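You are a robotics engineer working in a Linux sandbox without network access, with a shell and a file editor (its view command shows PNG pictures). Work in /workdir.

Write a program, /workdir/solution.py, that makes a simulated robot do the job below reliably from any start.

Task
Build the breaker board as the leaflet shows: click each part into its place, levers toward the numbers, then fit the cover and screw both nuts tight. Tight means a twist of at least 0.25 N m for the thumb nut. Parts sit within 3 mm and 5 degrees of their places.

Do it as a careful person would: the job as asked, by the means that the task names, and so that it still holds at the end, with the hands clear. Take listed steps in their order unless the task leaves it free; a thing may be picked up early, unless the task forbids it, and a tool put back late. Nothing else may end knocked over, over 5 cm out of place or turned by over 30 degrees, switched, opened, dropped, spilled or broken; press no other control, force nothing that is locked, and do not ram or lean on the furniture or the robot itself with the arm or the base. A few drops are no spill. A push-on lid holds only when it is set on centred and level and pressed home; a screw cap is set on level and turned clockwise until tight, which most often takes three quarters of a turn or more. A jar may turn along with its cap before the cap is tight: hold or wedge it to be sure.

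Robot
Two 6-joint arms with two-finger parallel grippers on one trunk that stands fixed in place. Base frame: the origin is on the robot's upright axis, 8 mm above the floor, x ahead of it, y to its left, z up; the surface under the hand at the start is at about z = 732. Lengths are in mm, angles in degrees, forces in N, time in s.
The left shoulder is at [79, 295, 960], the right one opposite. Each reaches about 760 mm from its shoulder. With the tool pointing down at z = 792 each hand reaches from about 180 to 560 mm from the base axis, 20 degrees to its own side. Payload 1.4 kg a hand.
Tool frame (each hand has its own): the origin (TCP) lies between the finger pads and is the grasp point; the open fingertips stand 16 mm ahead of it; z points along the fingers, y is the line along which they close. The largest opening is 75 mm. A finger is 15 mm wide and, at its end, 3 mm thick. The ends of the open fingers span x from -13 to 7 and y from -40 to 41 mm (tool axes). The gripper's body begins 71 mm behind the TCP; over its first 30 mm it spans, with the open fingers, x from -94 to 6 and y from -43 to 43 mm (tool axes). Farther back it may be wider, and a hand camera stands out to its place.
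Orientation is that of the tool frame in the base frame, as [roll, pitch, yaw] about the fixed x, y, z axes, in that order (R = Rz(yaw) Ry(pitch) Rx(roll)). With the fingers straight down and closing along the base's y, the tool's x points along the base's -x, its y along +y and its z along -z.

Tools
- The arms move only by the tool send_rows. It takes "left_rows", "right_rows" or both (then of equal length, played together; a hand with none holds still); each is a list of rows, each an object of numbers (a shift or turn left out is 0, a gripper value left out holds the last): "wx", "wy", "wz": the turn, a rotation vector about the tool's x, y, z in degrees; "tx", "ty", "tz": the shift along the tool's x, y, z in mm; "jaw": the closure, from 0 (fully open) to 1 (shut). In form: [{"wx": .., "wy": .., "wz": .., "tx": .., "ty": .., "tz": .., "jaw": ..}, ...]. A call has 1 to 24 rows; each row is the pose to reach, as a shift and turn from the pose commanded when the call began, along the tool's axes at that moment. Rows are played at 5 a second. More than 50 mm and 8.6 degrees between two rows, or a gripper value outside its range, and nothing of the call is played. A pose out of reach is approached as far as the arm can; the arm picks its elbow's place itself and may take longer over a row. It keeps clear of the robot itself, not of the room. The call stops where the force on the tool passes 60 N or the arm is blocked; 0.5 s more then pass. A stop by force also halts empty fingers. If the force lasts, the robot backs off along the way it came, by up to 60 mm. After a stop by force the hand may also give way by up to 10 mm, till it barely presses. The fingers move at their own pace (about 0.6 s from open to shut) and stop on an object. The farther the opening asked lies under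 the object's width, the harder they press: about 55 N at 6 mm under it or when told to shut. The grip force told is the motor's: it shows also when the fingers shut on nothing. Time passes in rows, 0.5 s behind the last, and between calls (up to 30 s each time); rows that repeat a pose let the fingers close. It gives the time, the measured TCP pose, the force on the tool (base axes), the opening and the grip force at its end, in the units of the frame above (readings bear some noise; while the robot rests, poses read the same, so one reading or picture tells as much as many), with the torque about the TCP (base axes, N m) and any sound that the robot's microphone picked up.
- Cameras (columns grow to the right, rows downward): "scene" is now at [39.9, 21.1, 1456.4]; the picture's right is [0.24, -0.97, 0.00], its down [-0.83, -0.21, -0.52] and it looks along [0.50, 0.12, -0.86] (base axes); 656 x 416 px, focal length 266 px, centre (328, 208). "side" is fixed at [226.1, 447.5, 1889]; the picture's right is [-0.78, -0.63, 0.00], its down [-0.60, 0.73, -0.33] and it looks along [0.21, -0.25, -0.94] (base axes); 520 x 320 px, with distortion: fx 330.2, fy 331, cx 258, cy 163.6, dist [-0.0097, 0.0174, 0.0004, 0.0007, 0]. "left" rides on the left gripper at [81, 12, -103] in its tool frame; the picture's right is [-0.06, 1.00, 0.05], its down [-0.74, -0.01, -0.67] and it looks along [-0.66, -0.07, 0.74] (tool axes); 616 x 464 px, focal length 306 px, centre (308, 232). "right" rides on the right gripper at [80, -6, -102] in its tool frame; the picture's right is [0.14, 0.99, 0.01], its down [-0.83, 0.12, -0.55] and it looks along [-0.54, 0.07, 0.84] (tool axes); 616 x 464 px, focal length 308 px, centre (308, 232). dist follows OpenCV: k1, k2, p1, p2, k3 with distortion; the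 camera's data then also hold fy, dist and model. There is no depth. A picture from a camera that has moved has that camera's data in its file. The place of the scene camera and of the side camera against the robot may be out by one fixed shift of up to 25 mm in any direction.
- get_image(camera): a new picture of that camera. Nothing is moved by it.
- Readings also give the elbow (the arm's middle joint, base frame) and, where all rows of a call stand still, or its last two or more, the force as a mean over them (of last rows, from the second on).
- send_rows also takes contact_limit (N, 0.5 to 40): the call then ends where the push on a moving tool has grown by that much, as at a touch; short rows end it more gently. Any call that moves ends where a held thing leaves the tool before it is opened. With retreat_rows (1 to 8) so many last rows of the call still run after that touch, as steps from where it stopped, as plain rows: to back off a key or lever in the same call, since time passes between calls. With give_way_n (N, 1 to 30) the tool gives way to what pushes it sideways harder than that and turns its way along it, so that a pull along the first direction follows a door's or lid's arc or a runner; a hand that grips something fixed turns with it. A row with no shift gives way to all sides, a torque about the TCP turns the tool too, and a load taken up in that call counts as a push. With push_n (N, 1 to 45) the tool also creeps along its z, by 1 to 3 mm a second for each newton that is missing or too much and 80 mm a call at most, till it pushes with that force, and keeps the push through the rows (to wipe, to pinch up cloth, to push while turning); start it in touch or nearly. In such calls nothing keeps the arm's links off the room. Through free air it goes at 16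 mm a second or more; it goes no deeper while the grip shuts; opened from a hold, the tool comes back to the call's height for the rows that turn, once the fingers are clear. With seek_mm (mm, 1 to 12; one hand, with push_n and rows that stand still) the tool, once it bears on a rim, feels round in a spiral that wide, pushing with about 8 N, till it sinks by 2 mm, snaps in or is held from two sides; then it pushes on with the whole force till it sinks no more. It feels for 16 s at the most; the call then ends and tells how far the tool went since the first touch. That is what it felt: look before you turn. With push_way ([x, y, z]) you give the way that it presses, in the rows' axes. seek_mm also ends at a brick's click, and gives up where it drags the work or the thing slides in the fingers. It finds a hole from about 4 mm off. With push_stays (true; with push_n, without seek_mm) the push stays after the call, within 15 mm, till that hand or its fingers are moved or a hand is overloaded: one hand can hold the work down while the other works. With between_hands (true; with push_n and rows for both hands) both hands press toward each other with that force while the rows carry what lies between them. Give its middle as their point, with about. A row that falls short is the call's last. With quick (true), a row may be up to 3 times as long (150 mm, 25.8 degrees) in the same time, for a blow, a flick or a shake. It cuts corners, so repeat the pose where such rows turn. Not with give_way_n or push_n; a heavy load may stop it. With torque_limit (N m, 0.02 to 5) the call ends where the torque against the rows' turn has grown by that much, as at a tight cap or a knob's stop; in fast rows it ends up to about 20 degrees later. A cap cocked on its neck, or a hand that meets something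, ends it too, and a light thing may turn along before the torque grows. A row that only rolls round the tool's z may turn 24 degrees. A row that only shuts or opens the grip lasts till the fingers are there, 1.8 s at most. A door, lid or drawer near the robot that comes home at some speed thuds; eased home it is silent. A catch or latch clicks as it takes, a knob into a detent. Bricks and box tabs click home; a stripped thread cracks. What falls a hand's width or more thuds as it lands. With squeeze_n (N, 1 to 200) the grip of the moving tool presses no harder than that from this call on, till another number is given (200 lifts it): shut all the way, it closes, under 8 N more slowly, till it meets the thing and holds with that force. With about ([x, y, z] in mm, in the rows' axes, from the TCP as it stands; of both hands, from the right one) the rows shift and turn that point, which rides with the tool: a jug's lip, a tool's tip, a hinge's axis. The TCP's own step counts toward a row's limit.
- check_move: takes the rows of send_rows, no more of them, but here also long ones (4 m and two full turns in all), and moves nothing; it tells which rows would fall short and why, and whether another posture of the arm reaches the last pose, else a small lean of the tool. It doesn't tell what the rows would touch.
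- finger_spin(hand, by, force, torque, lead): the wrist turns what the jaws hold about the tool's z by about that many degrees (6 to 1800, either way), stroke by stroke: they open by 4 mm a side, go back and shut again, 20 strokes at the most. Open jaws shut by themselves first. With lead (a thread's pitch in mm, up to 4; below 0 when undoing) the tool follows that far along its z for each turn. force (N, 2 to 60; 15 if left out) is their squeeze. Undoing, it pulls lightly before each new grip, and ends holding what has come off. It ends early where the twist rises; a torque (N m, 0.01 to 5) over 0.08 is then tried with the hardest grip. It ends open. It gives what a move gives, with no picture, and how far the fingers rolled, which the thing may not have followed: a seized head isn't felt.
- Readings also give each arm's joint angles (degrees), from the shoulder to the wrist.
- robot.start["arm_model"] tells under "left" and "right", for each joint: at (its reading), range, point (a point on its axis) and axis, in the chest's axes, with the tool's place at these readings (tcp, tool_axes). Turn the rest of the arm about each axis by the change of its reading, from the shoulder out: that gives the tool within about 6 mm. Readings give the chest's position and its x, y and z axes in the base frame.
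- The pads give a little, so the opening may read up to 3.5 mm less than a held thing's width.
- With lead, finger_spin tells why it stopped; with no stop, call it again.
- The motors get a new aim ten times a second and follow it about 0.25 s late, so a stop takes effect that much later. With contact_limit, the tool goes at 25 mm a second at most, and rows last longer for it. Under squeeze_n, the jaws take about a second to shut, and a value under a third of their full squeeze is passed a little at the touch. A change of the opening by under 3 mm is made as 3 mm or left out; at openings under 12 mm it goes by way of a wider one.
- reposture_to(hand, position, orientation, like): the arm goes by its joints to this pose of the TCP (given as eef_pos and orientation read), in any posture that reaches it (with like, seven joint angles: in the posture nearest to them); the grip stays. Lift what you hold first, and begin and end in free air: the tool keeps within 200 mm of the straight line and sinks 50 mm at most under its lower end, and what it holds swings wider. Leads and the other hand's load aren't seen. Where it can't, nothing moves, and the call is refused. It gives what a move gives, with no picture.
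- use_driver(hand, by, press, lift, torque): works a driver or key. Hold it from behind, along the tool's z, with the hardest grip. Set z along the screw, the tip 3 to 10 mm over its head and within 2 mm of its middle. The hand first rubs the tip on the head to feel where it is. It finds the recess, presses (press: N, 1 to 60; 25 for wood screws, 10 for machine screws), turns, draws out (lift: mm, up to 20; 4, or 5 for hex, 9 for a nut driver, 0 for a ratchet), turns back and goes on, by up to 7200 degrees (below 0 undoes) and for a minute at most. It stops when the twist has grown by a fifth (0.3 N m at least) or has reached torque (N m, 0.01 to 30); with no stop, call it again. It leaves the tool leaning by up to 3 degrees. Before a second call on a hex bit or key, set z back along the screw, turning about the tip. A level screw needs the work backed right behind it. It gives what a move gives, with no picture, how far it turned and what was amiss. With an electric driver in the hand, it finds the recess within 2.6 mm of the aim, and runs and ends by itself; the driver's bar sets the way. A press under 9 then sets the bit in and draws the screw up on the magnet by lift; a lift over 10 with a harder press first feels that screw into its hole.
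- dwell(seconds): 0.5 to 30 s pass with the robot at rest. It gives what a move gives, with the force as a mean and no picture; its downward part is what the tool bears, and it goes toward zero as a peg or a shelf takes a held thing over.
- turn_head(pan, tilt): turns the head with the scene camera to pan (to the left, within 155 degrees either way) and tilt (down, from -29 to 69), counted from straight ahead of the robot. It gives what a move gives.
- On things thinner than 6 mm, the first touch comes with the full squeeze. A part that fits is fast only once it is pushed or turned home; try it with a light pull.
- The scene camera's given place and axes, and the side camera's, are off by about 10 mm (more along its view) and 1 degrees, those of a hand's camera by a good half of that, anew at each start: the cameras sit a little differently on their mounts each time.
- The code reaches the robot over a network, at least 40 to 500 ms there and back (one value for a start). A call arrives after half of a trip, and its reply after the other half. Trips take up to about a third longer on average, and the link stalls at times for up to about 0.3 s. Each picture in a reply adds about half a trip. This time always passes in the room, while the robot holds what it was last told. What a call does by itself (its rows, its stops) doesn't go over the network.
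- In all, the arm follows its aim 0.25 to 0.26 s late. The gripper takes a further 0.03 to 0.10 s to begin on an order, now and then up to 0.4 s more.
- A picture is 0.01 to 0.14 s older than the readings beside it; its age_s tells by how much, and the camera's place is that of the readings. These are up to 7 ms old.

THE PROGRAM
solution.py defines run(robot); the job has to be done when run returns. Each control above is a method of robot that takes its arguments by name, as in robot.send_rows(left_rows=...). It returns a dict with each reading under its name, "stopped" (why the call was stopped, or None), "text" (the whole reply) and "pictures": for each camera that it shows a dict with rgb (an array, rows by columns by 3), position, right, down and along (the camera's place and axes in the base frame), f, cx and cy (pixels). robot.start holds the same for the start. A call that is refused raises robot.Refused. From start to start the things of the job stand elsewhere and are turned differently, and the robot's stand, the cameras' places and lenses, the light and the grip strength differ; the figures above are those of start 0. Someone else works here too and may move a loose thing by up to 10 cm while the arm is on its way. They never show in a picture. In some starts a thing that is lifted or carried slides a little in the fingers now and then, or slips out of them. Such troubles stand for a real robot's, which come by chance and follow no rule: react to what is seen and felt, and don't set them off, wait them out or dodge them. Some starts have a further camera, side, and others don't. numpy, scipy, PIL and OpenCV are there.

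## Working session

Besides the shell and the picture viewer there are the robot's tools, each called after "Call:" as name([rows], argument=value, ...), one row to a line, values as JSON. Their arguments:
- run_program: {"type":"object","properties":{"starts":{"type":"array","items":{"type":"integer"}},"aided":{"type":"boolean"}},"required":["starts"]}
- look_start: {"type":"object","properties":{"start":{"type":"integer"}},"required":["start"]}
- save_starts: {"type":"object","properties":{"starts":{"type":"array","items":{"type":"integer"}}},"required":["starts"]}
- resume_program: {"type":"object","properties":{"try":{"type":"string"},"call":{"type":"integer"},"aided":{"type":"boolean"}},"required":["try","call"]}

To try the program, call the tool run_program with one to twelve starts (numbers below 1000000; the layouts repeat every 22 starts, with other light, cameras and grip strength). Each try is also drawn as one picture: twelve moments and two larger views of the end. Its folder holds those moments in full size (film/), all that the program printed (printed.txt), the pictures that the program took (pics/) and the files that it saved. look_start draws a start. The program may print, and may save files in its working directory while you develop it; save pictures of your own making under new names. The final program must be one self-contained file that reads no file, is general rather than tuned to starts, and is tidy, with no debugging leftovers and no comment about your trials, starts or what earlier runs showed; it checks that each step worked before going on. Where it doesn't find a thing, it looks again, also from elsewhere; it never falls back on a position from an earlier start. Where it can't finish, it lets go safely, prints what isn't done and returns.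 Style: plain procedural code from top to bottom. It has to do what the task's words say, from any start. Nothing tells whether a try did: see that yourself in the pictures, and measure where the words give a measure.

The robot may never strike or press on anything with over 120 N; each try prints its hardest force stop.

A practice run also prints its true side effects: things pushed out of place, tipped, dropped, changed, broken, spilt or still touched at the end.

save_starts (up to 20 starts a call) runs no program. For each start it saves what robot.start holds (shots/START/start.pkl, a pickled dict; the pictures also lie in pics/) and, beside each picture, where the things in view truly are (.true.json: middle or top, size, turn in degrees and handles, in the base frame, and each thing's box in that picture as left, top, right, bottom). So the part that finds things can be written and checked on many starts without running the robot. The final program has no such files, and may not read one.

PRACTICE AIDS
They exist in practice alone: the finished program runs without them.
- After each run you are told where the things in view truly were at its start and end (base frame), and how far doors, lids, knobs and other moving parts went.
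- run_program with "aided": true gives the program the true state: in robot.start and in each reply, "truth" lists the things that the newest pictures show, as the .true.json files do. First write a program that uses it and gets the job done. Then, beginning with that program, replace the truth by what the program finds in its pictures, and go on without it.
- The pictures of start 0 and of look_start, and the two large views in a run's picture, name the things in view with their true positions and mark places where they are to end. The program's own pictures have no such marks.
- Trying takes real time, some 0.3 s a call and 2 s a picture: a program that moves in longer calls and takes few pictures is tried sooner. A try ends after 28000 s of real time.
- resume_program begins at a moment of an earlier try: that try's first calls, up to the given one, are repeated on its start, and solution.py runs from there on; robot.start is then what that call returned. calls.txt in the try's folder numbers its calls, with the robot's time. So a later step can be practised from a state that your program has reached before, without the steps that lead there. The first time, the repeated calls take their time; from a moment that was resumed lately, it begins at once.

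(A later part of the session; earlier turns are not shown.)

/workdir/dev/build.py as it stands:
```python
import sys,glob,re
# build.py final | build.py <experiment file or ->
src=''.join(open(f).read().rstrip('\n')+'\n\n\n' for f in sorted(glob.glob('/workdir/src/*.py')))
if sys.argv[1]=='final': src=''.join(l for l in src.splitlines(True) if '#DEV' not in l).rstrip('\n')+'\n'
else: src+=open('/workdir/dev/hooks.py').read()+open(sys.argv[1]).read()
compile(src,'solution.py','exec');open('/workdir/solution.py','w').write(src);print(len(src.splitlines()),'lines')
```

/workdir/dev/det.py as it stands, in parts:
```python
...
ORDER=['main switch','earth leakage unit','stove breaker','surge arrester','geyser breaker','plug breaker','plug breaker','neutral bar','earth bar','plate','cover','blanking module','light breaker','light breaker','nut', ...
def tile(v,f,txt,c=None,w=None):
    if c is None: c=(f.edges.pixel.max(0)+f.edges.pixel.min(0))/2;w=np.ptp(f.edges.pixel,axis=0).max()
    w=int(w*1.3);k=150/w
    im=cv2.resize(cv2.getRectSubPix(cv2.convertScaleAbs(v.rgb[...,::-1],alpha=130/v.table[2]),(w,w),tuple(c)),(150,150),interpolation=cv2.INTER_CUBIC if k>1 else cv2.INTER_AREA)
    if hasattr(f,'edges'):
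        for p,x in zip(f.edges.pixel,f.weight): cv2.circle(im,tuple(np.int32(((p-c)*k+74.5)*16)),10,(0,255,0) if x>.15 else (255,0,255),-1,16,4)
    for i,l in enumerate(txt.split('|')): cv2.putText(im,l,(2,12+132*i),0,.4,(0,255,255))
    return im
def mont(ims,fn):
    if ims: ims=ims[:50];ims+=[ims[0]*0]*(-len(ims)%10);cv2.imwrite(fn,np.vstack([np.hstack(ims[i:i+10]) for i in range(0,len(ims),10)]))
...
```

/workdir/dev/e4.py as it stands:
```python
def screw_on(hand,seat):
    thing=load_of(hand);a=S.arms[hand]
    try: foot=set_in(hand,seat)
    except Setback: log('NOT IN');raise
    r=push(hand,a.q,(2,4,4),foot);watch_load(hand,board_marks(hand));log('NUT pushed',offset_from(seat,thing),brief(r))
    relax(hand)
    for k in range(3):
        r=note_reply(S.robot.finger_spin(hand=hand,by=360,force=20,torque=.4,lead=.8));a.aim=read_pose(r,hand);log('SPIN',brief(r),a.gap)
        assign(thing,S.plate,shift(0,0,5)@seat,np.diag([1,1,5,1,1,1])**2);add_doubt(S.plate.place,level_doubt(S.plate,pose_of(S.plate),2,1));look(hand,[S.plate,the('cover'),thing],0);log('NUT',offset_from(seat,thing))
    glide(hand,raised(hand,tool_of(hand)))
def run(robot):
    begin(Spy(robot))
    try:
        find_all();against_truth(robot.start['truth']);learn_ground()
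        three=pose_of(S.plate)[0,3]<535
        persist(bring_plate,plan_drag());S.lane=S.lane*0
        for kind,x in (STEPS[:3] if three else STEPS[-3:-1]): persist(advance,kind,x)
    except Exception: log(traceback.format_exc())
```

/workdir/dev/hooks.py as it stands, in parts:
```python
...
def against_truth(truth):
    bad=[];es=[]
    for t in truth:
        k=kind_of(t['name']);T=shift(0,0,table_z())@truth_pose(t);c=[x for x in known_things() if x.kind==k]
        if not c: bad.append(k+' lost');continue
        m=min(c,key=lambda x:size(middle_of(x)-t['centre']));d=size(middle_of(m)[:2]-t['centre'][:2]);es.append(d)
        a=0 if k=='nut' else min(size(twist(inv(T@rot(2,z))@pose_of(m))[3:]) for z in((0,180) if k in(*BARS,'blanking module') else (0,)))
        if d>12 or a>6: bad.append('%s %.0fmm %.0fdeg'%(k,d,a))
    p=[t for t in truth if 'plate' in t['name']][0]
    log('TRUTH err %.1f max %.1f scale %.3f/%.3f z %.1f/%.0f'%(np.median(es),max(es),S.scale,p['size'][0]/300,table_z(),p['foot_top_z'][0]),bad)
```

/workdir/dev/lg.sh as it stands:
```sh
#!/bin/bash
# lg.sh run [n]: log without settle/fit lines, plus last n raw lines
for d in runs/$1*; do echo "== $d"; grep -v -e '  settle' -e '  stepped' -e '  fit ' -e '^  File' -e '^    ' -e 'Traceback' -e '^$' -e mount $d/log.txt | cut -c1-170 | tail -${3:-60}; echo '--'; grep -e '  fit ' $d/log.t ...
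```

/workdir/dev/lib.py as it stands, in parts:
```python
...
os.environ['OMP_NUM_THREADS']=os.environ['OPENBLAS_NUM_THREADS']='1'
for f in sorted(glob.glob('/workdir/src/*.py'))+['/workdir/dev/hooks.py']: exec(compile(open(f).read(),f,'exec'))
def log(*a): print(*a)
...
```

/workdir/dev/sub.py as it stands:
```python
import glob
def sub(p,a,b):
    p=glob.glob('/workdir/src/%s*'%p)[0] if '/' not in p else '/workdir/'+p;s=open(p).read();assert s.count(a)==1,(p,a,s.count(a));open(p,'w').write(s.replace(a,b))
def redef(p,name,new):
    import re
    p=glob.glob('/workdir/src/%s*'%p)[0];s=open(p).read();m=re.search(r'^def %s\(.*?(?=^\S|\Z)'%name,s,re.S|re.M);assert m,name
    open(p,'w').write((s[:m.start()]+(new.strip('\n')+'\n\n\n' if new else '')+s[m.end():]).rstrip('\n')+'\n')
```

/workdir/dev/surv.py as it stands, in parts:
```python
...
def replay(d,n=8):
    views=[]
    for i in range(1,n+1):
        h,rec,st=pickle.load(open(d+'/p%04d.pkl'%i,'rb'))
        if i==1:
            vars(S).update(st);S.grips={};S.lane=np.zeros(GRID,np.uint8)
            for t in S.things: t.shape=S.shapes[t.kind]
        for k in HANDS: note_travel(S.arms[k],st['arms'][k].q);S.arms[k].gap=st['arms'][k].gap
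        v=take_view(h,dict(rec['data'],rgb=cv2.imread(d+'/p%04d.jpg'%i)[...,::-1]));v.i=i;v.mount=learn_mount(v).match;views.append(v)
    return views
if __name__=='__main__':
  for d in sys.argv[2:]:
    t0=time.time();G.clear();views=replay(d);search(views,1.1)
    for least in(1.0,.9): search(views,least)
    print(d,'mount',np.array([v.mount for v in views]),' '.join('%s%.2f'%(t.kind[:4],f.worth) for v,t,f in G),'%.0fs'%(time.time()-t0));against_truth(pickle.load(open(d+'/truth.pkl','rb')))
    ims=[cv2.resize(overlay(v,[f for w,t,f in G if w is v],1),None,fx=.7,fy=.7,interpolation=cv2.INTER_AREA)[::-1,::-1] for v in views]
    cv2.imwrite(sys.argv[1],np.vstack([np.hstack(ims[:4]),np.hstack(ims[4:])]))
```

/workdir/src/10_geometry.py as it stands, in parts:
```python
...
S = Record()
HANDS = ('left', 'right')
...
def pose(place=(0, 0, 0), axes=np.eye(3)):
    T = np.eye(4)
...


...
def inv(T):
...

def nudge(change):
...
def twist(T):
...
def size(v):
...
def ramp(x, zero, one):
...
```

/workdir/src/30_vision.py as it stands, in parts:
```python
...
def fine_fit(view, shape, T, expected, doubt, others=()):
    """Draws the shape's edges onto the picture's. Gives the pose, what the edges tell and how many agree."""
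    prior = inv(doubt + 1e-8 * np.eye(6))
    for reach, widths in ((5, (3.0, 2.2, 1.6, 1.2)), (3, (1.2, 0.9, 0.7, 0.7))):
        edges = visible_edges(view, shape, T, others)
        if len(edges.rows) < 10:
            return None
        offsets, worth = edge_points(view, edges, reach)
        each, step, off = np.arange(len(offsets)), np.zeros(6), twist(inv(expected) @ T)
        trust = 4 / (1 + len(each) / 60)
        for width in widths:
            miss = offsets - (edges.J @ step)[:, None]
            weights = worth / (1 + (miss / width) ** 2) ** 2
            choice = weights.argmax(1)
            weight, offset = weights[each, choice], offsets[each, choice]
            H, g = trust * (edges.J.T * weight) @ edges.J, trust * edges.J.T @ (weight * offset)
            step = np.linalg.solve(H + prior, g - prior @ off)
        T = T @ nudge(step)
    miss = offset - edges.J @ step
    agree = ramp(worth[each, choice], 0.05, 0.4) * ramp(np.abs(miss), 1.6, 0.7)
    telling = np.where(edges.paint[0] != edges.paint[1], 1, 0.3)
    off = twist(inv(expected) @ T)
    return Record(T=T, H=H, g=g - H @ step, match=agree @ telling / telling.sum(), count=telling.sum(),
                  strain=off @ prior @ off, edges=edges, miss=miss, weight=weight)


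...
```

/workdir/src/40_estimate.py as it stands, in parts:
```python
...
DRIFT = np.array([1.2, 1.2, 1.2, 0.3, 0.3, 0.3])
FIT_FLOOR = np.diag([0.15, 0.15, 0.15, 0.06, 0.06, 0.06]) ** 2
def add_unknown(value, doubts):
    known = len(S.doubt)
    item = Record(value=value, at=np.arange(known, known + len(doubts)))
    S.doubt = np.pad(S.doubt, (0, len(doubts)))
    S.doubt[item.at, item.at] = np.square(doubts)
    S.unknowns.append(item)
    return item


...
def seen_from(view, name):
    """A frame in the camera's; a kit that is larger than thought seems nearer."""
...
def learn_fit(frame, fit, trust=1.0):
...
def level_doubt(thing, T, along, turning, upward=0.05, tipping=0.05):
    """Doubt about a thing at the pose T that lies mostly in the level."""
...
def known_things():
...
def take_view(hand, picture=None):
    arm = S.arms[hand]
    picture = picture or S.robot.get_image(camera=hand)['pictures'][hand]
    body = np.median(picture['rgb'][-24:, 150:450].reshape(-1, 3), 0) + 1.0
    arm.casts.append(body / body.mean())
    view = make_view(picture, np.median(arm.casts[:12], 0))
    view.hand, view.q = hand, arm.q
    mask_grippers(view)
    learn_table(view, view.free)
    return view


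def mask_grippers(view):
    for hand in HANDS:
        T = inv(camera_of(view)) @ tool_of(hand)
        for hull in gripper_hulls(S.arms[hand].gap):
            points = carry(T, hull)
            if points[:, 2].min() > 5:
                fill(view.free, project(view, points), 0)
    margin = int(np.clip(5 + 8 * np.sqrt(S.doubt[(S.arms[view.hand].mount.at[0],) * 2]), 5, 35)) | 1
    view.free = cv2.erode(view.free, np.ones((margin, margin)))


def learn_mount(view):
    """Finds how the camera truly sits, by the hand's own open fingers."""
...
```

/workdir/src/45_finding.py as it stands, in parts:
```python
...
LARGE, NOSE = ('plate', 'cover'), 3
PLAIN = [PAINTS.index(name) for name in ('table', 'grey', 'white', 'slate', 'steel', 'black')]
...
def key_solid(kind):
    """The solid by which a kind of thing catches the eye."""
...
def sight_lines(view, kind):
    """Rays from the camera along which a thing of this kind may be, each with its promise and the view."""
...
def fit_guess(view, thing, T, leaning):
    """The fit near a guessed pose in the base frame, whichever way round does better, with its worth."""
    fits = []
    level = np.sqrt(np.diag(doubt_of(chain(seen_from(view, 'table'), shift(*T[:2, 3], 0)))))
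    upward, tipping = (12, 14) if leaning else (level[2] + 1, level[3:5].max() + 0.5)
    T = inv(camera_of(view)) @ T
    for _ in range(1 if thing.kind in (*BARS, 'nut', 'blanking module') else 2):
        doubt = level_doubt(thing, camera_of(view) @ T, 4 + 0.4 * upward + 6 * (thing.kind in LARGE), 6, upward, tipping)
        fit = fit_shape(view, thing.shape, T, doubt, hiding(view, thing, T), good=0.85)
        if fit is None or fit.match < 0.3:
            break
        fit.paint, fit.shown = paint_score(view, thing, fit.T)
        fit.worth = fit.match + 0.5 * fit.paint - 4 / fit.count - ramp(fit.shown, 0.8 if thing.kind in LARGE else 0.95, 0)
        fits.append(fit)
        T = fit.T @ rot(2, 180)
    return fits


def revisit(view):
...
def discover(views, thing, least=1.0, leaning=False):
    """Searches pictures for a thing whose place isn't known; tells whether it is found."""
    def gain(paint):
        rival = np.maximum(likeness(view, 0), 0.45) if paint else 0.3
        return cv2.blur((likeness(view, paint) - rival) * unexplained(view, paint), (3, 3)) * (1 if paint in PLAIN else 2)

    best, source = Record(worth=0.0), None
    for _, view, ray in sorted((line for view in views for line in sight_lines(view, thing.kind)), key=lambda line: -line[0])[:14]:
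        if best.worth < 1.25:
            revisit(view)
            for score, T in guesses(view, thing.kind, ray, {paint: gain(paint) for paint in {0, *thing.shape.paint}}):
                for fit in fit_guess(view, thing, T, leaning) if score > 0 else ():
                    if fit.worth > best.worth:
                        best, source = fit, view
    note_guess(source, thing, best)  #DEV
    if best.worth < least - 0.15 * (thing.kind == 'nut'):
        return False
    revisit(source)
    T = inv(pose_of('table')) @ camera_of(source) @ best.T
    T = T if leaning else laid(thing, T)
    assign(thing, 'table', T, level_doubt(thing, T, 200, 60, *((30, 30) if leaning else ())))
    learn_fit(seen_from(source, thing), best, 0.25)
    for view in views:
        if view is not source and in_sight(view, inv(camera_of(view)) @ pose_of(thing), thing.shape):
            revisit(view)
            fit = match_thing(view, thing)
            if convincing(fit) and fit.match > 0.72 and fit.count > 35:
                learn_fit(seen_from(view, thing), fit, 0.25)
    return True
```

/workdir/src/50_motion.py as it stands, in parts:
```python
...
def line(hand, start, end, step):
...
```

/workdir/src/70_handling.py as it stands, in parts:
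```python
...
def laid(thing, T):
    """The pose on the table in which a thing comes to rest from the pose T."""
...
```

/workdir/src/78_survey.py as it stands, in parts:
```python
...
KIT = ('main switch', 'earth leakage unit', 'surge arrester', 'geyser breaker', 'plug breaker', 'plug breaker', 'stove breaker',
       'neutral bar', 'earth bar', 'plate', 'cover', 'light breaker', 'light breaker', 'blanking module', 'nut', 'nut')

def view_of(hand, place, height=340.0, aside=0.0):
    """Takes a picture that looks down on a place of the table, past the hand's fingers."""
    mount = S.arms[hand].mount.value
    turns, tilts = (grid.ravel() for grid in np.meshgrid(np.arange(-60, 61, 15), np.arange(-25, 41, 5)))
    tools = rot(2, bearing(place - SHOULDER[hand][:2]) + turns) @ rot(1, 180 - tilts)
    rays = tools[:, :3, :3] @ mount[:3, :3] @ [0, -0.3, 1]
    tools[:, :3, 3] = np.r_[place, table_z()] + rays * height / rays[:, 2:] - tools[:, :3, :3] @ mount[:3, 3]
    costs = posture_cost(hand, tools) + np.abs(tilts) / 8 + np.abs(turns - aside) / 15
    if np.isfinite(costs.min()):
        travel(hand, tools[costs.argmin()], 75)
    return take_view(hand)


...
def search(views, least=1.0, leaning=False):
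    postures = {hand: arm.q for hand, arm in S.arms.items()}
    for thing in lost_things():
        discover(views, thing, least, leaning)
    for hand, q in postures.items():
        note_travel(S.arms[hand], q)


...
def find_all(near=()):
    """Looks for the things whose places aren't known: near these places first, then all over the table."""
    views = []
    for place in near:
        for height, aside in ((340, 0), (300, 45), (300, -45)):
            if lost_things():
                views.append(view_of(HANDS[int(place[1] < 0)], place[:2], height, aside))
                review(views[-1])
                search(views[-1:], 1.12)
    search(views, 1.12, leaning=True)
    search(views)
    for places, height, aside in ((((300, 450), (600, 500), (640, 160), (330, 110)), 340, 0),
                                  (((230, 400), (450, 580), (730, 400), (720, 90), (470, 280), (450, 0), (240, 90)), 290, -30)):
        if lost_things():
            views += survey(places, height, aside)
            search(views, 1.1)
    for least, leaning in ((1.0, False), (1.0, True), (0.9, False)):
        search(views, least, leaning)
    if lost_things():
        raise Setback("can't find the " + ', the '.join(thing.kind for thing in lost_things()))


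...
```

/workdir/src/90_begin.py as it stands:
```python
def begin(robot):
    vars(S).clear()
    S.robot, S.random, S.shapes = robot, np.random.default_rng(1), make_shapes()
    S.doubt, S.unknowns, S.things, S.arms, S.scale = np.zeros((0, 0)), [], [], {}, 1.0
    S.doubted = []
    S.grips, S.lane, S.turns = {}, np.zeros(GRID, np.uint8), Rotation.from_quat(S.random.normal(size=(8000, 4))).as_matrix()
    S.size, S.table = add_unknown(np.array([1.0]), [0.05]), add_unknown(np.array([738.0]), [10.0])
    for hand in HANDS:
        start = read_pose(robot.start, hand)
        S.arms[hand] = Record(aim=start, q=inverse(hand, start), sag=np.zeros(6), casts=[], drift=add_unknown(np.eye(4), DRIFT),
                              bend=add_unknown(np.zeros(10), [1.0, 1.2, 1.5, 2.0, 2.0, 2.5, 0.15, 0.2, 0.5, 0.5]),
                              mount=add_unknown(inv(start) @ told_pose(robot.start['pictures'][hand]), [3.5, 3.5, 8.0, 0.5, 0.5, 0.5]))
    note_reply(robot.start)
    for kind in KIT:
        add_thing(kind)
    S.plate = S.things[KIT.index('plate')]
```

View /workdir/v/a.png

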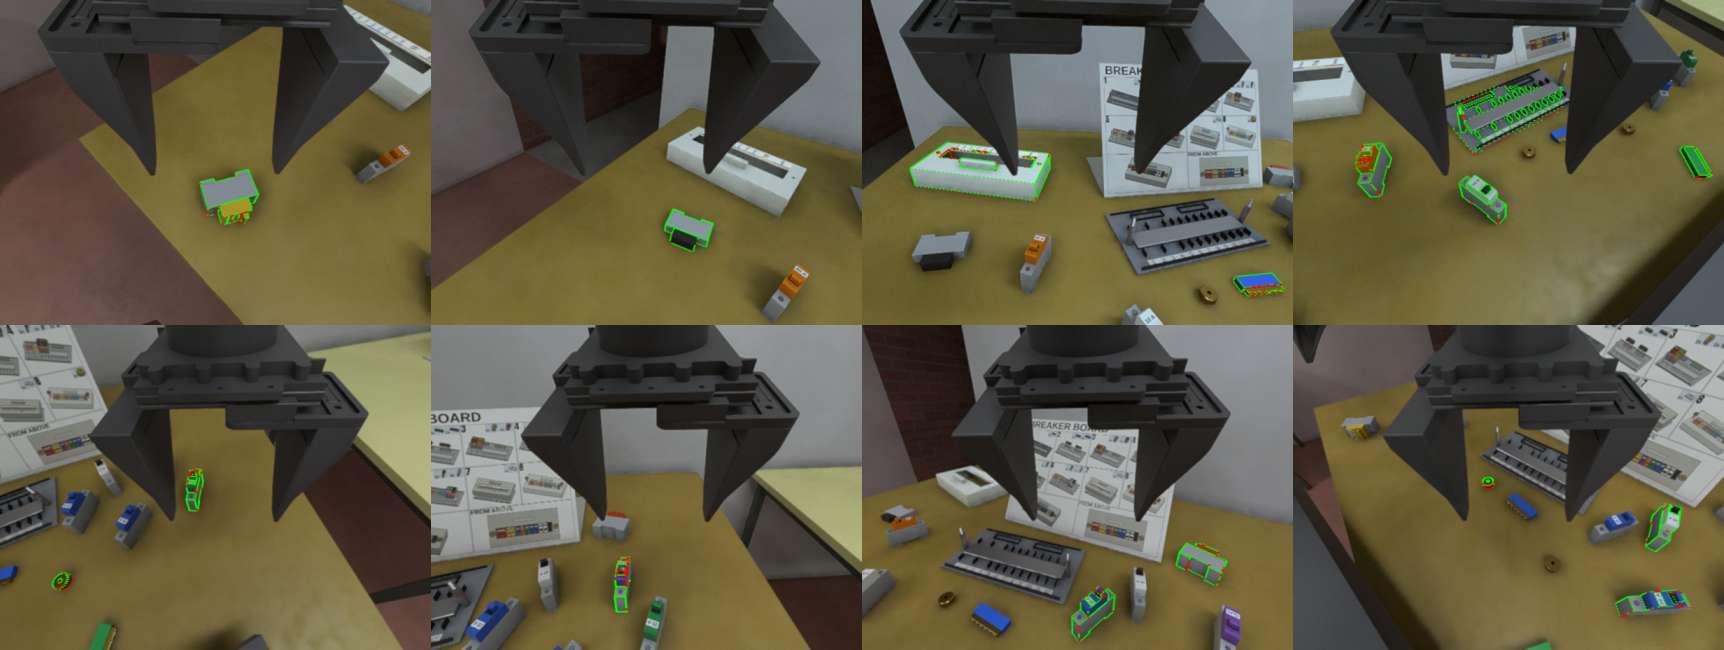

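```bash
cd /workdir && python3 - <<'EOF'
exec(open('dev/sub.py').read())
sub('40',"item = Record(value=value, at=","item = Record(value=value, first=value, doubts=np.array(doubts), at=")
sub('40',"    view.hand, view.q = hand, arm.q\n","    view.hand, view.q, view.fits = hand, arm.q, []\n")
redef('40','learn','''
def amend(change):
    for item in S.unknowns:
        item.value = item.value @ nudge(change[item.at]) if item.value.ndim == 2 else item.value + change[item.at]
    S.scale = float(S.size.value[0])


def learn(slopes, weight, pull, floor=0.0):
    """A Kalman step for a measurement that is given by its weight matrix and its pull."""
    lever = S.doubt @ slopes.T
    gain = lever @ inv(np.eye(len(slopes)) + weight @ (slopes @ lever + floor))
    S.doubt -= gain @ weight @ lever.T
    S.doubt = (S.doubt + S.doubt.T) / 2
    amend(gain @ pull)
''')
sub('45',"""    learn_fit(seen_from(source, thing), best, 0.25)
""","""    source.fits.append((thing, best))
    learn_fit(seen_from(source, thing), best, 0.25)
""")
sub('45',"""                learn_fit(seen_from(view, thing), fit, 0.25)
    return True
""","""                view.fits.append((thing, fit))
                learn_fit(seen_from(view, thing), fit, 0.25)
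    return True


def solve_afresh(views):
    \"\"\"Works the whole estimate out again from the first pictures at once, which undoes early errors.\"\"\"
    for _ in range(3):
        weight, pull = np.zeros_like(S.doubt), np.zeros(len(S.doubt))
        for item in S.unknowns:
            off = twist(inv(item.value) @ item.first) if item.value.ndim == 2 else item.first - item.value
            weight[item.at, item.at], pull[item.at] = item.doubts ** -2.0, off / item.doubts ** 2
        for thing in known_things():
            thing.place.value, pull[thing.place.at] = laid(thing, thing.place.value), 0
            weight[np.ix_(thing.place.at, thing.place.at)] = inv(level_doubt(thing, thing.place.value, 200, 60, 0.3, 0.15))
        for view in views:
            revisit(view)
            drift, H, g = S.arms[view.hand].drift, np.zeros_like(weight), np.zeros_like(pull)
            drift.value, pull[drift.at] = np.eye(4), 0
            for thing, fit in view.fits:
                T, slopes = seen_from(view, thing)
                miss, soften = twist(inv(T) @ fit.T), 0.25 * inv(np.eye(6) + 0.25 * fit.H @ FIT_FLOOR)
                H, g = H + slopes.T @ soften @ fit.H @ slopes, g + slopes.T @ soften @ (fit.H @ miss + fit.g)
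            share = H[:, drift.at] @ inv(H[np.ix_(drift.at, drift.at)] + np.diag(DRIFT ** -2))
            rest = ~np.isin(np.arange(len(pull)), drift.at)
            weight += (H - share @ H[drift.at]) * np.outer(rest, rest)
            pull += (g - share @ g[drift.at]) * rest
        S.doubt = inv(weight)
        amend(S.doubt @ pull)
""")
sub('45',"if best.worth < 1.25:","if best.worth < (1.27 if thing.shape.paint[key_solid(thing.kind)] in PLAIN else 1.17):")
sub('78',"""        discover(views, thing, least, leaning)
""","""        if discover(views, thing, least, leaning) and S.ground is None:
            solve_afresh(views)
""")
sub('90',"S.doubted = []","S.doubted, S.ground = [], None")
sub('dev/surv.py',"            for t in S.things: t.shape","""            S.ground=None
            for u in S.unknowns:
                if not hasattr(u,'first'): u.first=u.value;u.doubts=np.sqrt(np.diag(S.doubt)[u.at])
            for t in S.things: t.shape""")
s=open('dev/surv.py').read();s=s[:s.index("    ims=[cv2.res")].replace("  for d in sys","  ims=[]\n  for d in sys").replace("    for least in(1.0,.9): search(views,least)\n","").replace("search(views,1.1)","search(views,1.0)").replace("'mount',np.array([v.mount for v in views]),","")
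d=open('dev/det.py').read();s=s.replace("if __name__",d[d.index("def tile"):d.index("if __name__=='__main__':\n  ims")]+"if __name__")
open('dev/surv.py','w').write(s+"""    ims+=[tile(v,f,'%s/%d %s|w%.2f m%.2f p%.2f'%(d.split('start')[1],v.i,t.kind,f.worth,f.match,f.paint)) for v,t,f in G if v and f.worth<1.09]
  mont(ims,sys.argv[1])
""")
sub('dev/hooks.py',"if d>12 or a>6","if d>30 or a>6")
EOF
cat > dev/s2.sh <<'EOF'
#!/bin/bash
a=("$@");n=$((${#a[@]}/2));rm -f v/a.png v/b.png
(python3 dev/surv.py v/a.png ${a[@]:0:$n} > /tmp/a.txt 2>&1 &  python3 dev/surv.py v/b.png ${a[@]:$n} > /tmp/b.txt 2>&1; wait); cat /tmp/a.txt /tmp/b.txt
python3 -c "
import cv2,numpy as np,os
cv2.imwrite('v/a.png',np.vstack([cv2.imread(f) for f in('v/a.png','v/b.png') if os.path.exists(f)]))"
EOF
chmod +x dev/s2.sh; dev/s2.sh runs/016_*
```

```text
runs/016_start0 main1.35 eart1.18 surg1.07 geys1.12 plug1.25 plug1.30 stov1.28 neut1.17 eart1.38 plat1.33 cove1.05 ligh1.34 ligh1.39 blan1.36 nut1.18 nut0.52 53s
TRUTH err 29.0 max 382.9 scale 1.020/1.023 z 736.8/732 ['plate 31mm 2deg', 'cover 41mm 2deg', 'main switch 31mm 3deg', 'surge arrester 32mm 4deg', 'light breaker 31mm 3deg', 'light breaker 33mm 3deg', 'nut 383mm 0deg']
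runs/016_start10 main1.41 eart1.18 surg1.10 geys1.29 plug1.25 plug1.12 stov1.29 neut1.26 eart1.05 plat1.36 cove1.07 ligh1.43 ligh1.30 blan1.41 nut1.11 nut0.89 35s
TRUTH err 5.1 max 13.0 scale 1.239/1.007 z 722.8/733 []
runs/016_start15 main1.19 eart1.15 surg1.07 geys1.18 plug1.28 plug1.18 stov1.20 neut1.13 eart1.25 plat1.38 cove1.13 ligh1.40 ligh1.03 blan1.04 nut1.21 nut0.86 53s
TRUTH err 16.4 max 46.6 scale 0.776/0.960 z 737.9/737 ['cover 47mm 3deg', 'stove breaker 31mm 3deg', 'light breaker 14mm 6deg', 'blanking module 38mm 4deg']
runs/016_start2 main0.88 eart1.44 surg1.31 geys1.25 plug1.29 plug1.17 stov1.01 neut1.13 eart0.89 plat1.38 cove1.06 ligh1.42 ligh1.33 blan1.28 nut1.12 nut1.09 39s
TRUTH err 7.3 max 8.8 scale 1.074/1.023 z 741.0/747 ['main switch lost', 'earth bar lost']
runs/016_start7 main1.42 eart1.42 surg1.26 geys1.00 plug1.24 plug0.87 stov0.83 neut0.86 eart0.76 plat0.71 cove0.70 ligh0.91 ligh0.89 blan0.88 nut1.05 nut1.14 75s
TRUTH err 39.3 max 217.4 scale 0.479/0.923 z 764.0/743 ['plate lost', 'cover lost', 'earth leakage unit 37mm 1deg', 'surge arrester 52mm 2deg', 'stove breaker lost', 'plug breaker 42mm 4deg', 'plug breaker 217mm 153deg', 'light breaker lost', 'light breaker lost', 'blanking module lost', 'neutral bar lost', 'earth bar lost', 'nut 41mm 0deg']
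runs/016_start9 main1.18 eart1.07 surg1.19 geys1.32 plug1.27 plug1.25 stov1.20 neut1.11 eart1.15 plat1.37 cove1.13 ligh1.11 ligh0.95 blan1.00 nut1.06 nut0.95 62s
TRUTH err 14.4 max 635.4 scale 0.712/1.077 z 760.7/741 ['cover 43mm 0deg', 'light breaker 635mm 12deg', 'blanking module lost', 'nut 451mm 0deg', 'nut 217mm 0deg']
```

View /workdir/v/a.png

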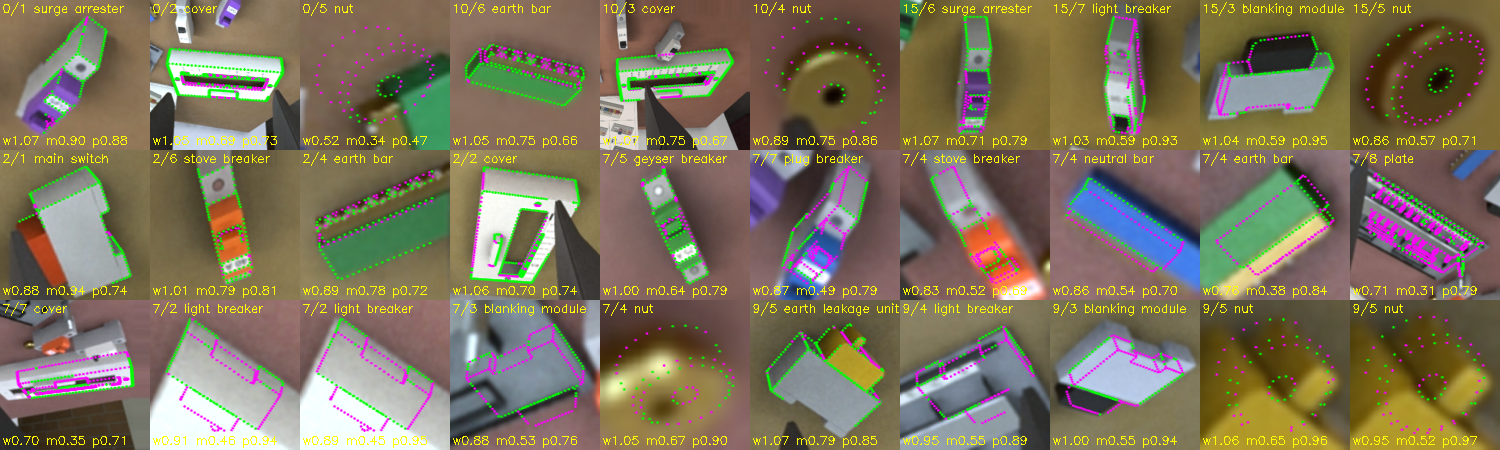

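```bash
cd /workdir && python3 - <<'EOF'
exec(open('dev/sub.py').read())
sub('30',"return Record(T=T, H=H,","return Record(T=T, scale=S.scale, H=H,")
sub('45',"""                miss, soften = twist(inv(T) @ fit.T), 0.25 * inv(np.eye(6) + 0.25 * fit.H @ FIT_FLOOR)
""","""                miss = twist(inv(T) @ pose(fit.T[:3, 3] * S.scale / fit.scale, fit.T[:3, :3]))
                soften = 0.25 * inv(np.eye(6) + 0.25 * fit.H @ FIT_FLOOR)
""")
sub('90',"    for kind in KIT:","""    for hand in HANDS:
        learn_mount(take_view(hand, robot.start['pictures'][hand]))
    for kind in KIT:""")
sub('dev/surv.py',"v.i=i;v.mount=learn_mount(v).match;","v.i=i;learn_mount(v);v.free=np.ones_like(v.free);mask_grippers(v);")
sub('45',"        fit.worth = fit.match + 0.5 * fit.paint - 4 / fit.count - ramp(fit.shown, 0.8 if thing.kind in LARGE else 0.95, 0)\n",
"""        fit.worth = fit.match + 0.5 * fit.paint - 4 / fit.count - ramp(fit.shown, 0.8 if thing.kind in LARGE else 0.95, 0)
        fit.worth += {'cover': 0.1, 'light breaker': -0.1, 'blanking module': -0.1}.get(thing.kind, 0)
""")
sub('45',"if best.worth < (1.27 if thing.shape.paint[key_solid(thing.kind)] in PLAIN else 1.17):","if best.worth < 1.22 - 0.04 * min(tried, 3):")
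sub('45',"    for _, view, ray in sorted((line for view in views for line in sight_lines(view, thing.kind)), key=lambda line: -line[0])[:14]:",
"""    lines = sorted((line for view in views for line in sight_lines(view, thing.kind)), key=lambda line: -line[0])
    for tried, (_, view, ray) in enumerate(lines[:12]):""")
sub('45',"least - 0.15 * (thing.kind == 'nut')","least - 0.05 * (thing.kind == 'nut')")
sub('dev/hooks.py',"p['foot_top_z'][0]),bad)","p['foot_top_z'][0]),bad,[S.arms[h].bend.value[:3].round(1) for h in HANDS])")
EOF
dev/s2.sh runs/016_*
```

```text
runs/016_start0 main1.37 eart1.18 surg1.28 geys1.11 plug1.25 plug1.31 stov1.28 neut1.21 eart1.38 plat1.25 cove1.15 ligh1.24 ligh0.79 blan1.26 nut1.20 nut0.50 32s
TRUTH err 30.7 max 630.2 scale 1.018/1.023 z 735.9/732 ['plate 32mm 2deg', 'cover 43mm 3deg', 'main switch 32mm 3deg', 'surge arrester 34mm 3deg', 'geyser breaker 31mm 3deg', 'light breaker 33mm 3deg', 'light breaker 630mm 24deg', 'nut 382mm 0deg'] [array([-2. ,  0.3, -0.9]), array([-1.9, -0.1,  0.1])]
runs/016_start10 main1.41 eart1.18 surg1.10 geys1.29 plug1.13 plug1.25 stov1.29 neut1.26 eart1.04 plat1.35 cove1.17 ligh1.33 ligh1.26 blan1.31 nut1.20 nut0.98 23s
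TRUTH err 7.4 max 12.8 scale 1.006/1.007 z 733.5/733 [] [array([ 0.2, -0.3, -0.7]), array([ 0.3, -0.2, -0. ])]
runs/016_start15 main1.24 eart1.15 surg1.07 geys1.18 plug1.28 plug1.10 stov1.20 neut1.15 eart1.25 plat1.38 cove1.23 ligh1.30 ligh1.20 blan1.32 nut1.11 nut1.07 26s
TRUTH err 10.5 max 24.6 scale 0.963/0.960 z 733.4/737 [] [array([0.9, 0.4, 0.8]), array([ 1.1, -0.6, -0.1])]
runs/016_start2 main1.16 eart1.44 surg1.31 geys1.25 plug1.29 plug1.17 stov1.01 neut1.13 eart0.90 plat1.38 cove1.16 ligh1.32 ligh1.23 blan1.20 nut1.14 nut1.10 26s
TRUTH err 11.2 max 12.4 scale 1.021/1.023 z 745.7/747 ['earth bar lost'] [array([0.3, 0.2, 0.2]), array([0.4, 0.3, 0.3])]
runs/016_start7 main1.42 eart1.42 surg1.27 geys1.05 plug1.27 plug1.13 stov1.18 neut1.15 eart1.32 plat1.22 cove1.17 ligh1.28 ligh1.24 blan1.23 nut1.14 nut1.14 27s
TRUTH err 10.9 max 15.3 scale 0.927/0.923 z 744.3/743 [] [array([-0.5, -0.5, -0.6]), array([-0.9, -0.2,  0.6])]
runs/016_start9 main1.18 eart1.22 surg1.19 geys1.16 plug1.26 plug1.25 stov1.20 neut1.15 eart1.37 plat1.25 cove1.18 ligh1.23 ligh1.29 blan1.27 nut1.25 nut0.00 22s
TRUTH err 13.1 max 651.7 scale 1.065/1.077 z 746.4/741 ['nut 652mm 0deg'] [array([-1.4, -0.9, -0.3]), array([-0.5, -0.5,  0.5])]
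```

```bash
cd /workdir && python3 - <<'EOF'
exec(open('dev/sub.py').read())
sub('78',"""    for places, height, aside in ((((300, 450), (600, 500), (640, 160), (330, 110)), 340, 0),
                                  (((230, 400), (450, 580), (730, 400), (720, 90), (470, 280), (450, 0), (240, 90)), 290, -30)):
""","""    for places, height, aside in ROUNDS:
""")
sub('78',"""

def view_of(""","""ROUNDS = ((((360, 110), (660, 60), (740, 330), (580, 560), (340, 430)), 340, 0),
          (((240, 90), (480, 0), (500, 280), (780, 130), (720, 560), (450, 620), (230, 420)), 300, -30))


def view_of(""")
sub('78',"np.abs(tilts) / 8","np.abs(tilts) / 5")
EOF
python3 dev/build.py dev/e4.py
```

```text
2081 lines
```

Call:
run_program(starts=[1,3], aided=true)

```text
start 1: the program ran to its end; ended at 114 s after 51 calls; force stops 0; side effects: none; picture: runs/017_start1/film.png
truly, at the start (base frame, mm): breaker board back plate middle [562.0, 89.0, 766.0], turned -88.0 degrees; breaker board cover middle [529.0, 414.0, 765.0], turned -88.0 degrees; main switch middle [384.0, 523.0, 750.0], turned -8.0 degrees; earth leakage unit middle [586.0, -500.0, 750.0], turned -19.0 degrees; surge arrester middle [408.0, 199.0, 767.0], turned 122.0 degrees; stove circuit breaker middle [621.0, -122.0, 767.0], turned -88.0 degrees; geyser circuit breaker middle [395.0, 393.0, 767.0], turned -108.0 degrees; plug circuit breaker middle [549.0, -179.0, 767.0], turned -66.0 degrees; plug circuit breaker middle [528.0, -409.0, 767.0], turned 125.0 degrees; light circuit breaker middle [529.0, -319.0, 767.0], turned -62.0 degrees; light circuit breaker middle [411.0, -370.0, 767.0], turned -72.0 degrees; blanking module middle [234.0, 434.0, 741.0], turned -169.0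 degrees; neutral bar middle [396.0, 311.0, 738.0], turned -93.0 degrees; earth bar middle [411.0, -133.0, 738.0], turned -49.0 degrees; thumb nut middle [414.0, -232.0, 739.0], turned 173.0 degrees; thumb nut middle [413.0, 129.0, 739.0], turned -9.0 degrees
truly, at the end (base frame, mm): breaker board back plate middle [562.0, 89.0, 766.0], turned -88.0 degrees; breaker board cover middle [529.0, 414.0, 765.0], turned -88.0 degrees; main switch middle [384.0, 523.0, 750.0], turned -8.0 degrees; earth leakage unit middle [586.0, -500.0, 750.0], turned -19.0 degrees; surge arrester middle [408.0, 199.0, 767.0], turned 122.0 degrees; stove circuit breaker middle [621.0, -122.0, 767.0], turned -88.0 degrees; geyser circuit breaker middle [395.0, 393.0, 767.0], turned -108.0 degrees; plug circuit breaker middle [549.0, -179.0, 767.0], turned -66.0 degrees; plug circuit breaker middle [528.0, -409.0, 767.0], turned 125.0 degrees; light circuit breaker middle [529.0, -319.0, 767.0], turned -62.0 degrees; light circuit breaker middle [411.0, -370.0, 767.0], turned -72.0 degrees; blanking module middle [234.0, 434.0, 741.0], turned -169.0 degrees; neutral bar middle [396.0, 311.0, 738.0], turned -93.0 degrees; earth bar middle [411.0, -133.0, 738.0], turned -49.0 degrees; thumb nut middle [414.0, -232.0, 739.0], turned 173.0 degrees; thumb nut middle [413.0, 129.0, 739.0], turned -9.0 degrees

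start 3: the program ran to its end; ended at 116 s after 49 calls; force stops 0; side effects: none; picture: runs/017_start3/film.png
truly, at the start (base frame, mm): breaker board back plate middle [514.0, 135.0, 780.0], turned -68.0 degrees; breaker board cover middle [465.0, 485.0, 779.0], turned -94.0 degrees; main switch middle [496.0, -396.0, 764.0], turned 41.0 degrees; earth leakage unit middle [191.0, 490.0, 764.0], turned -83.0 degrees; surge arrester middle [302.0, 327.0, 781.0], turned -100.0 degrees; stove circuit breaker middle [311.0, 366.0, 781.0], turned 88.0 degrees; geyser circuit breaker middle [470.0, -192.0, 781.0], turned -108.0 degrees; plug circuit breaker middle [574.0, -337.0, 781.0], turned 76.0 degrees; plug circuit breaker middle [514.0, -92.0, 781.0], turned 104.0 degrees; light circuit breaker middle [378.0, -318.0, 781.0], turned -133.0 degrees; light circuit breaker middle [569.0, -154.0, 781.0], turned 96.0 degrees; blanking module middle [324.0, 501.0, 754.0], turned 50.0 degrees; neutral bar middle [279.0, 206.0, 751.0], turned -120.0 degrees; earth bar middle [285.0, -170.0, 751.0], turned 148.0 degrees; thumb nut middle [567.0, -217.0, 752.0], turned 8.0 degrees; thumb nut middle [316.0, 37.0, 752.0], turned 81.0 degrees
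truly, at the end (base frame, mm): breaker board back plate middle [514.0, 135.0, 780.0], turned -68.0 degrees; breaker board cover middle [465.0, 485.0, 779.0], turned -94.0 degrees; main switch middle [496.0, -396.0, 764.0], turned 41.0 degrees; earth leakage unit middle [191.0, 490.0, 764.0], turned -83.0 degrees; surge arrester middle [302.0, 327.0, 781.0], turned -100.0 degrees; stove circuit breaker middle [311.0, 366.0, 781.0], turned 88.0 degrees; geyser circuit breaker middle [470.0, -192.0, 781.0], turned -108.0 degrees; plug circuit breaker middle [574.0, -337.0, 781.0], turned 76.0 degrees; plug circuit breaker middle [514.0, -92.0, 781.0], turned 104.0 degrees; light circuit breaker middle [378.0, -318.0, 781.0], turned -133.0 degrees; light circuit breaker middle [569.0, -154.0, 781.0], turned 96.0 degrees; blanking module middle [324.0, 501.0, 754.0], turned 50.0 degrees; neutral bar middle [279.0, 206.0, 751.0], turned -120.0 degrees; earth bar middle [285.0, -170.0, 751.0], turned 148.0 degrees; thumb nut middle [567.0, -217.0, 752.0], turned 8.0 degrees; thumb nut middle [316.0, 37.0, 752.0], turned 81.0 degrees
```

```bash
cd /workdir && dev/lg.sh 017 2 200 | grep -v -e round -e pinch -e '^ \[' -e guess -e CHECK -e DRAG -e held | cut -c1-140
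```

```text
== runs/017_start1
AttributeError: 'NoneType' object has no attribute 'parent'
--
[51 113/131]     fit 24 plate OK m0.89 n25 s2.1 [ 0.2 -0.1 -1.4 -0.1 -0.   0. ]
[51 113/131]     fit 24 cover None
== runs/017_start3
AttributeError: 'NoneType' object has no attribute 'parent'
--
[49 116/132]     fit 24 plate no m0.22 n179 s7.3 [10.   0.8  0.1  0.2 -0.1 -0.1]
[49 116/132]     fit 24 cover None
```

```bash
cd /workdir && grep guess runs/017_start1/log.txt | cut -c1-90 | tail -4;  grep guess runs/017_start3/log.txt | awk '{print $4,$5,$(NF-4)}' | tr '\n' ';'; grep guess runs/017_start1/log.txt | awk '{print $4,$5,$(NF-4)}' | tr '\n' ';'; echo; grep -h ' no ' runs/017_start[13]/log.txt | awk '{split($0,a," n[o] ");split(a[2],b," "); if (substr(b[2],2)+0>45) print}' | cut -c14-130; python3 dev/show.py 017_start3 0.6 5 1-10 20-24
```

```text
[21 30/57]     guess 10 blanking module w1.19 m0.86 p0.94 sh1.00 n104
[21 30/58]     guess 10 nut w1.09 m0.92 p0.74 sh0.83 n49
[21 30/60]     guess 10 nut w1.05 m0.76 p0.71 sh1.00 n63
[51 113/131]     guess 24 main switch w1.40 m0.94 p0.96 sh1.00 n154
10 main w1.39;10 earth w0.75;10 surge w1.08;10 geyser w1.21;10 plug w1.20;10 plug w1.28;10 stove w1.27;10 neutral w1.26;10 earth w1.21;10 plate w1.36;10 cover w1.29;10 light w1.25;10 light w1.26;10 blanking w1.33;10 nut w1.25;10 nut w1.23;24 earth w1.29;10 main w0.96;10 earth w1.43;10 surge w1.24;10 geyser w1.22;10 plug w1.14;10 plug w1.28;10 stove w1.19;10 neutral w1.12;10 earth w1.26;10 plate w1.32;10 cover w1.19;10 light w1.23;10 light w0.92;10 blanking w1.19;10 nut w1.09;10 nut w1.05;24 main w1.40;
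  fit 11 nut no m0.46 n62 s0.4 [ 0.4 -0.2  0.5 -0.1 -0.1  0.1]
  fit 11 nut no m0.00 n51 s0.0 [-0.3  0.4 -0.1  0.   0.  -0. ]
  fit 11 earth bar no m0.01 n162 s0.3 [ 1.4  0.9 -2.5  0.1  0.5  0. ]
  fit 12 nut no m0.00 n48 s0.0 [-0.4 -0.3  0.1 -0.   0.   0. ]
  fit 12 plate no m0.96 n482 s44.6 [ 11.6 -28.3  -0.5  -2.9  -1.4  -0.9]
  fit 12 nut no m0.27 n63 s5.5 [-10.9  -6.3   2.5  -0.    1.2   1. ]
  fit 12 plug breaker no m0.04 n184 s0.1 [-0.4  1.7  0.6  0.   0.   0.2]
  fit 12 earth bar no m0.00 n165 s0.6 [-2.1  2.6 -6.4  0.3  0.3  0.1]
  fit 12 geyser breaker no m0.03 n202 s1.4 [-7.8  5.  -1.8  0.3  0.3 -0.6]
  fit 12 light breaker no m0.31 n144 s5.7 [ 8.1 16.4  3.7  0.3  0.2  1.9]
  fit 12 plug breaker no m0.37 n171 s15.0 [ 10.3  16.5 -22.2   1.7  -0.9   0.3]
  fit 12 main switch no m0.14 n239 s10.1 [ 20.2  10.4 -10.2   0.8  -0.9  -1.1]
  fit 13 cover no m0.20 n128 s1.0 [ 0.4 -3.   2.8  0.1  0.  -0.2]
  fit 13 nut no m0.00 n48 s0.0 [-0.1  0.8 -0.2  0.  -0.  -0.1]
  fit 13 geyser breaker no m0.00 n69 s0.2 [ 1.   2.3  0.2 -0.  -0.  -0.2]
  fit 14 plate no m0.16 n468 s0.5 [-0.9 -1.6 -1.7 -0.3  0.2  0.1]
  fit 14 plug breaker no m0.12 n192 s6.6 [-13.8   8.6   3.7   0.5   0.5   0.4]
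  fit 14 light breaker no m0.23 n143 s13.4 [  5.3 -23.8   0.   -1.5  -0.5  -0.8]
  fit 14 geyser breaker no m0.00 n55 s0.0 [-0.5  0.2 -0.2  0.   0.  -0. ]
  fit 14 plug breaker no m0.12 n200 s0.0 [-0.3  1.1  0.3 -0.   0.  -0.1]
  fit 15 cover no m0.28 n176 s21.2 [-3.9 12.6  7.1  1.5 -0.3  2. ]
  fit 15 plate no m0.09 n66 s0.5 [ 1.6 -2.7  0.7 -0.3 -0.1  0.1]
   fit 16 blanking module no m0.44 n56 s9.3 [ -0.7  -3.5 -11.3  -0.3  -0.8   0.2]
   fit 16 cover no m0.11 n391 s0.1 [ 0.1  0.2  0.5  0.  -0.1 -0.1]
   fit 17 neutral bar no m0.00 n113 s0.0 [ 0.8  0.1  0.4 -0.   0.  -0. ]
   fit 18 plate no m0.11 n137 s1.1 [-8.2 -5.2  0.2  0.1 -0.   0.7]
   fit 19 plate no m0.20 n630 s0.2 [-3.  -2.   0.2 -0.   0.1  0.2]
   fit 19 cover no m0.07 n130 s0.2 [-0.1  0.2  0.8  0.1  0.1  0.1]
    fit 20 plate no m0.25 n453 s3.0 [-3.5 -3.  -0.6 -0.1 -0.   0.3]
    fit 20 cover no m0.10 n151 s0.0 [-0.3 -0.3  0.1  0.   0.   0. ]
    fit 21 plate no m0.18 n529 s2.4 [-0.2 -2.9 -1.4 -0.1 -0.1  0.3]
    fit 21 cover no m0.06 n63 s0.3 [-0.4 -1.4 -0.3 -0.  -0.  -0.1]
    fit 24 plate no m0.22 n179 s7.3 [10.   0.8  0.1  0.2 -0.1 -0.1]
```

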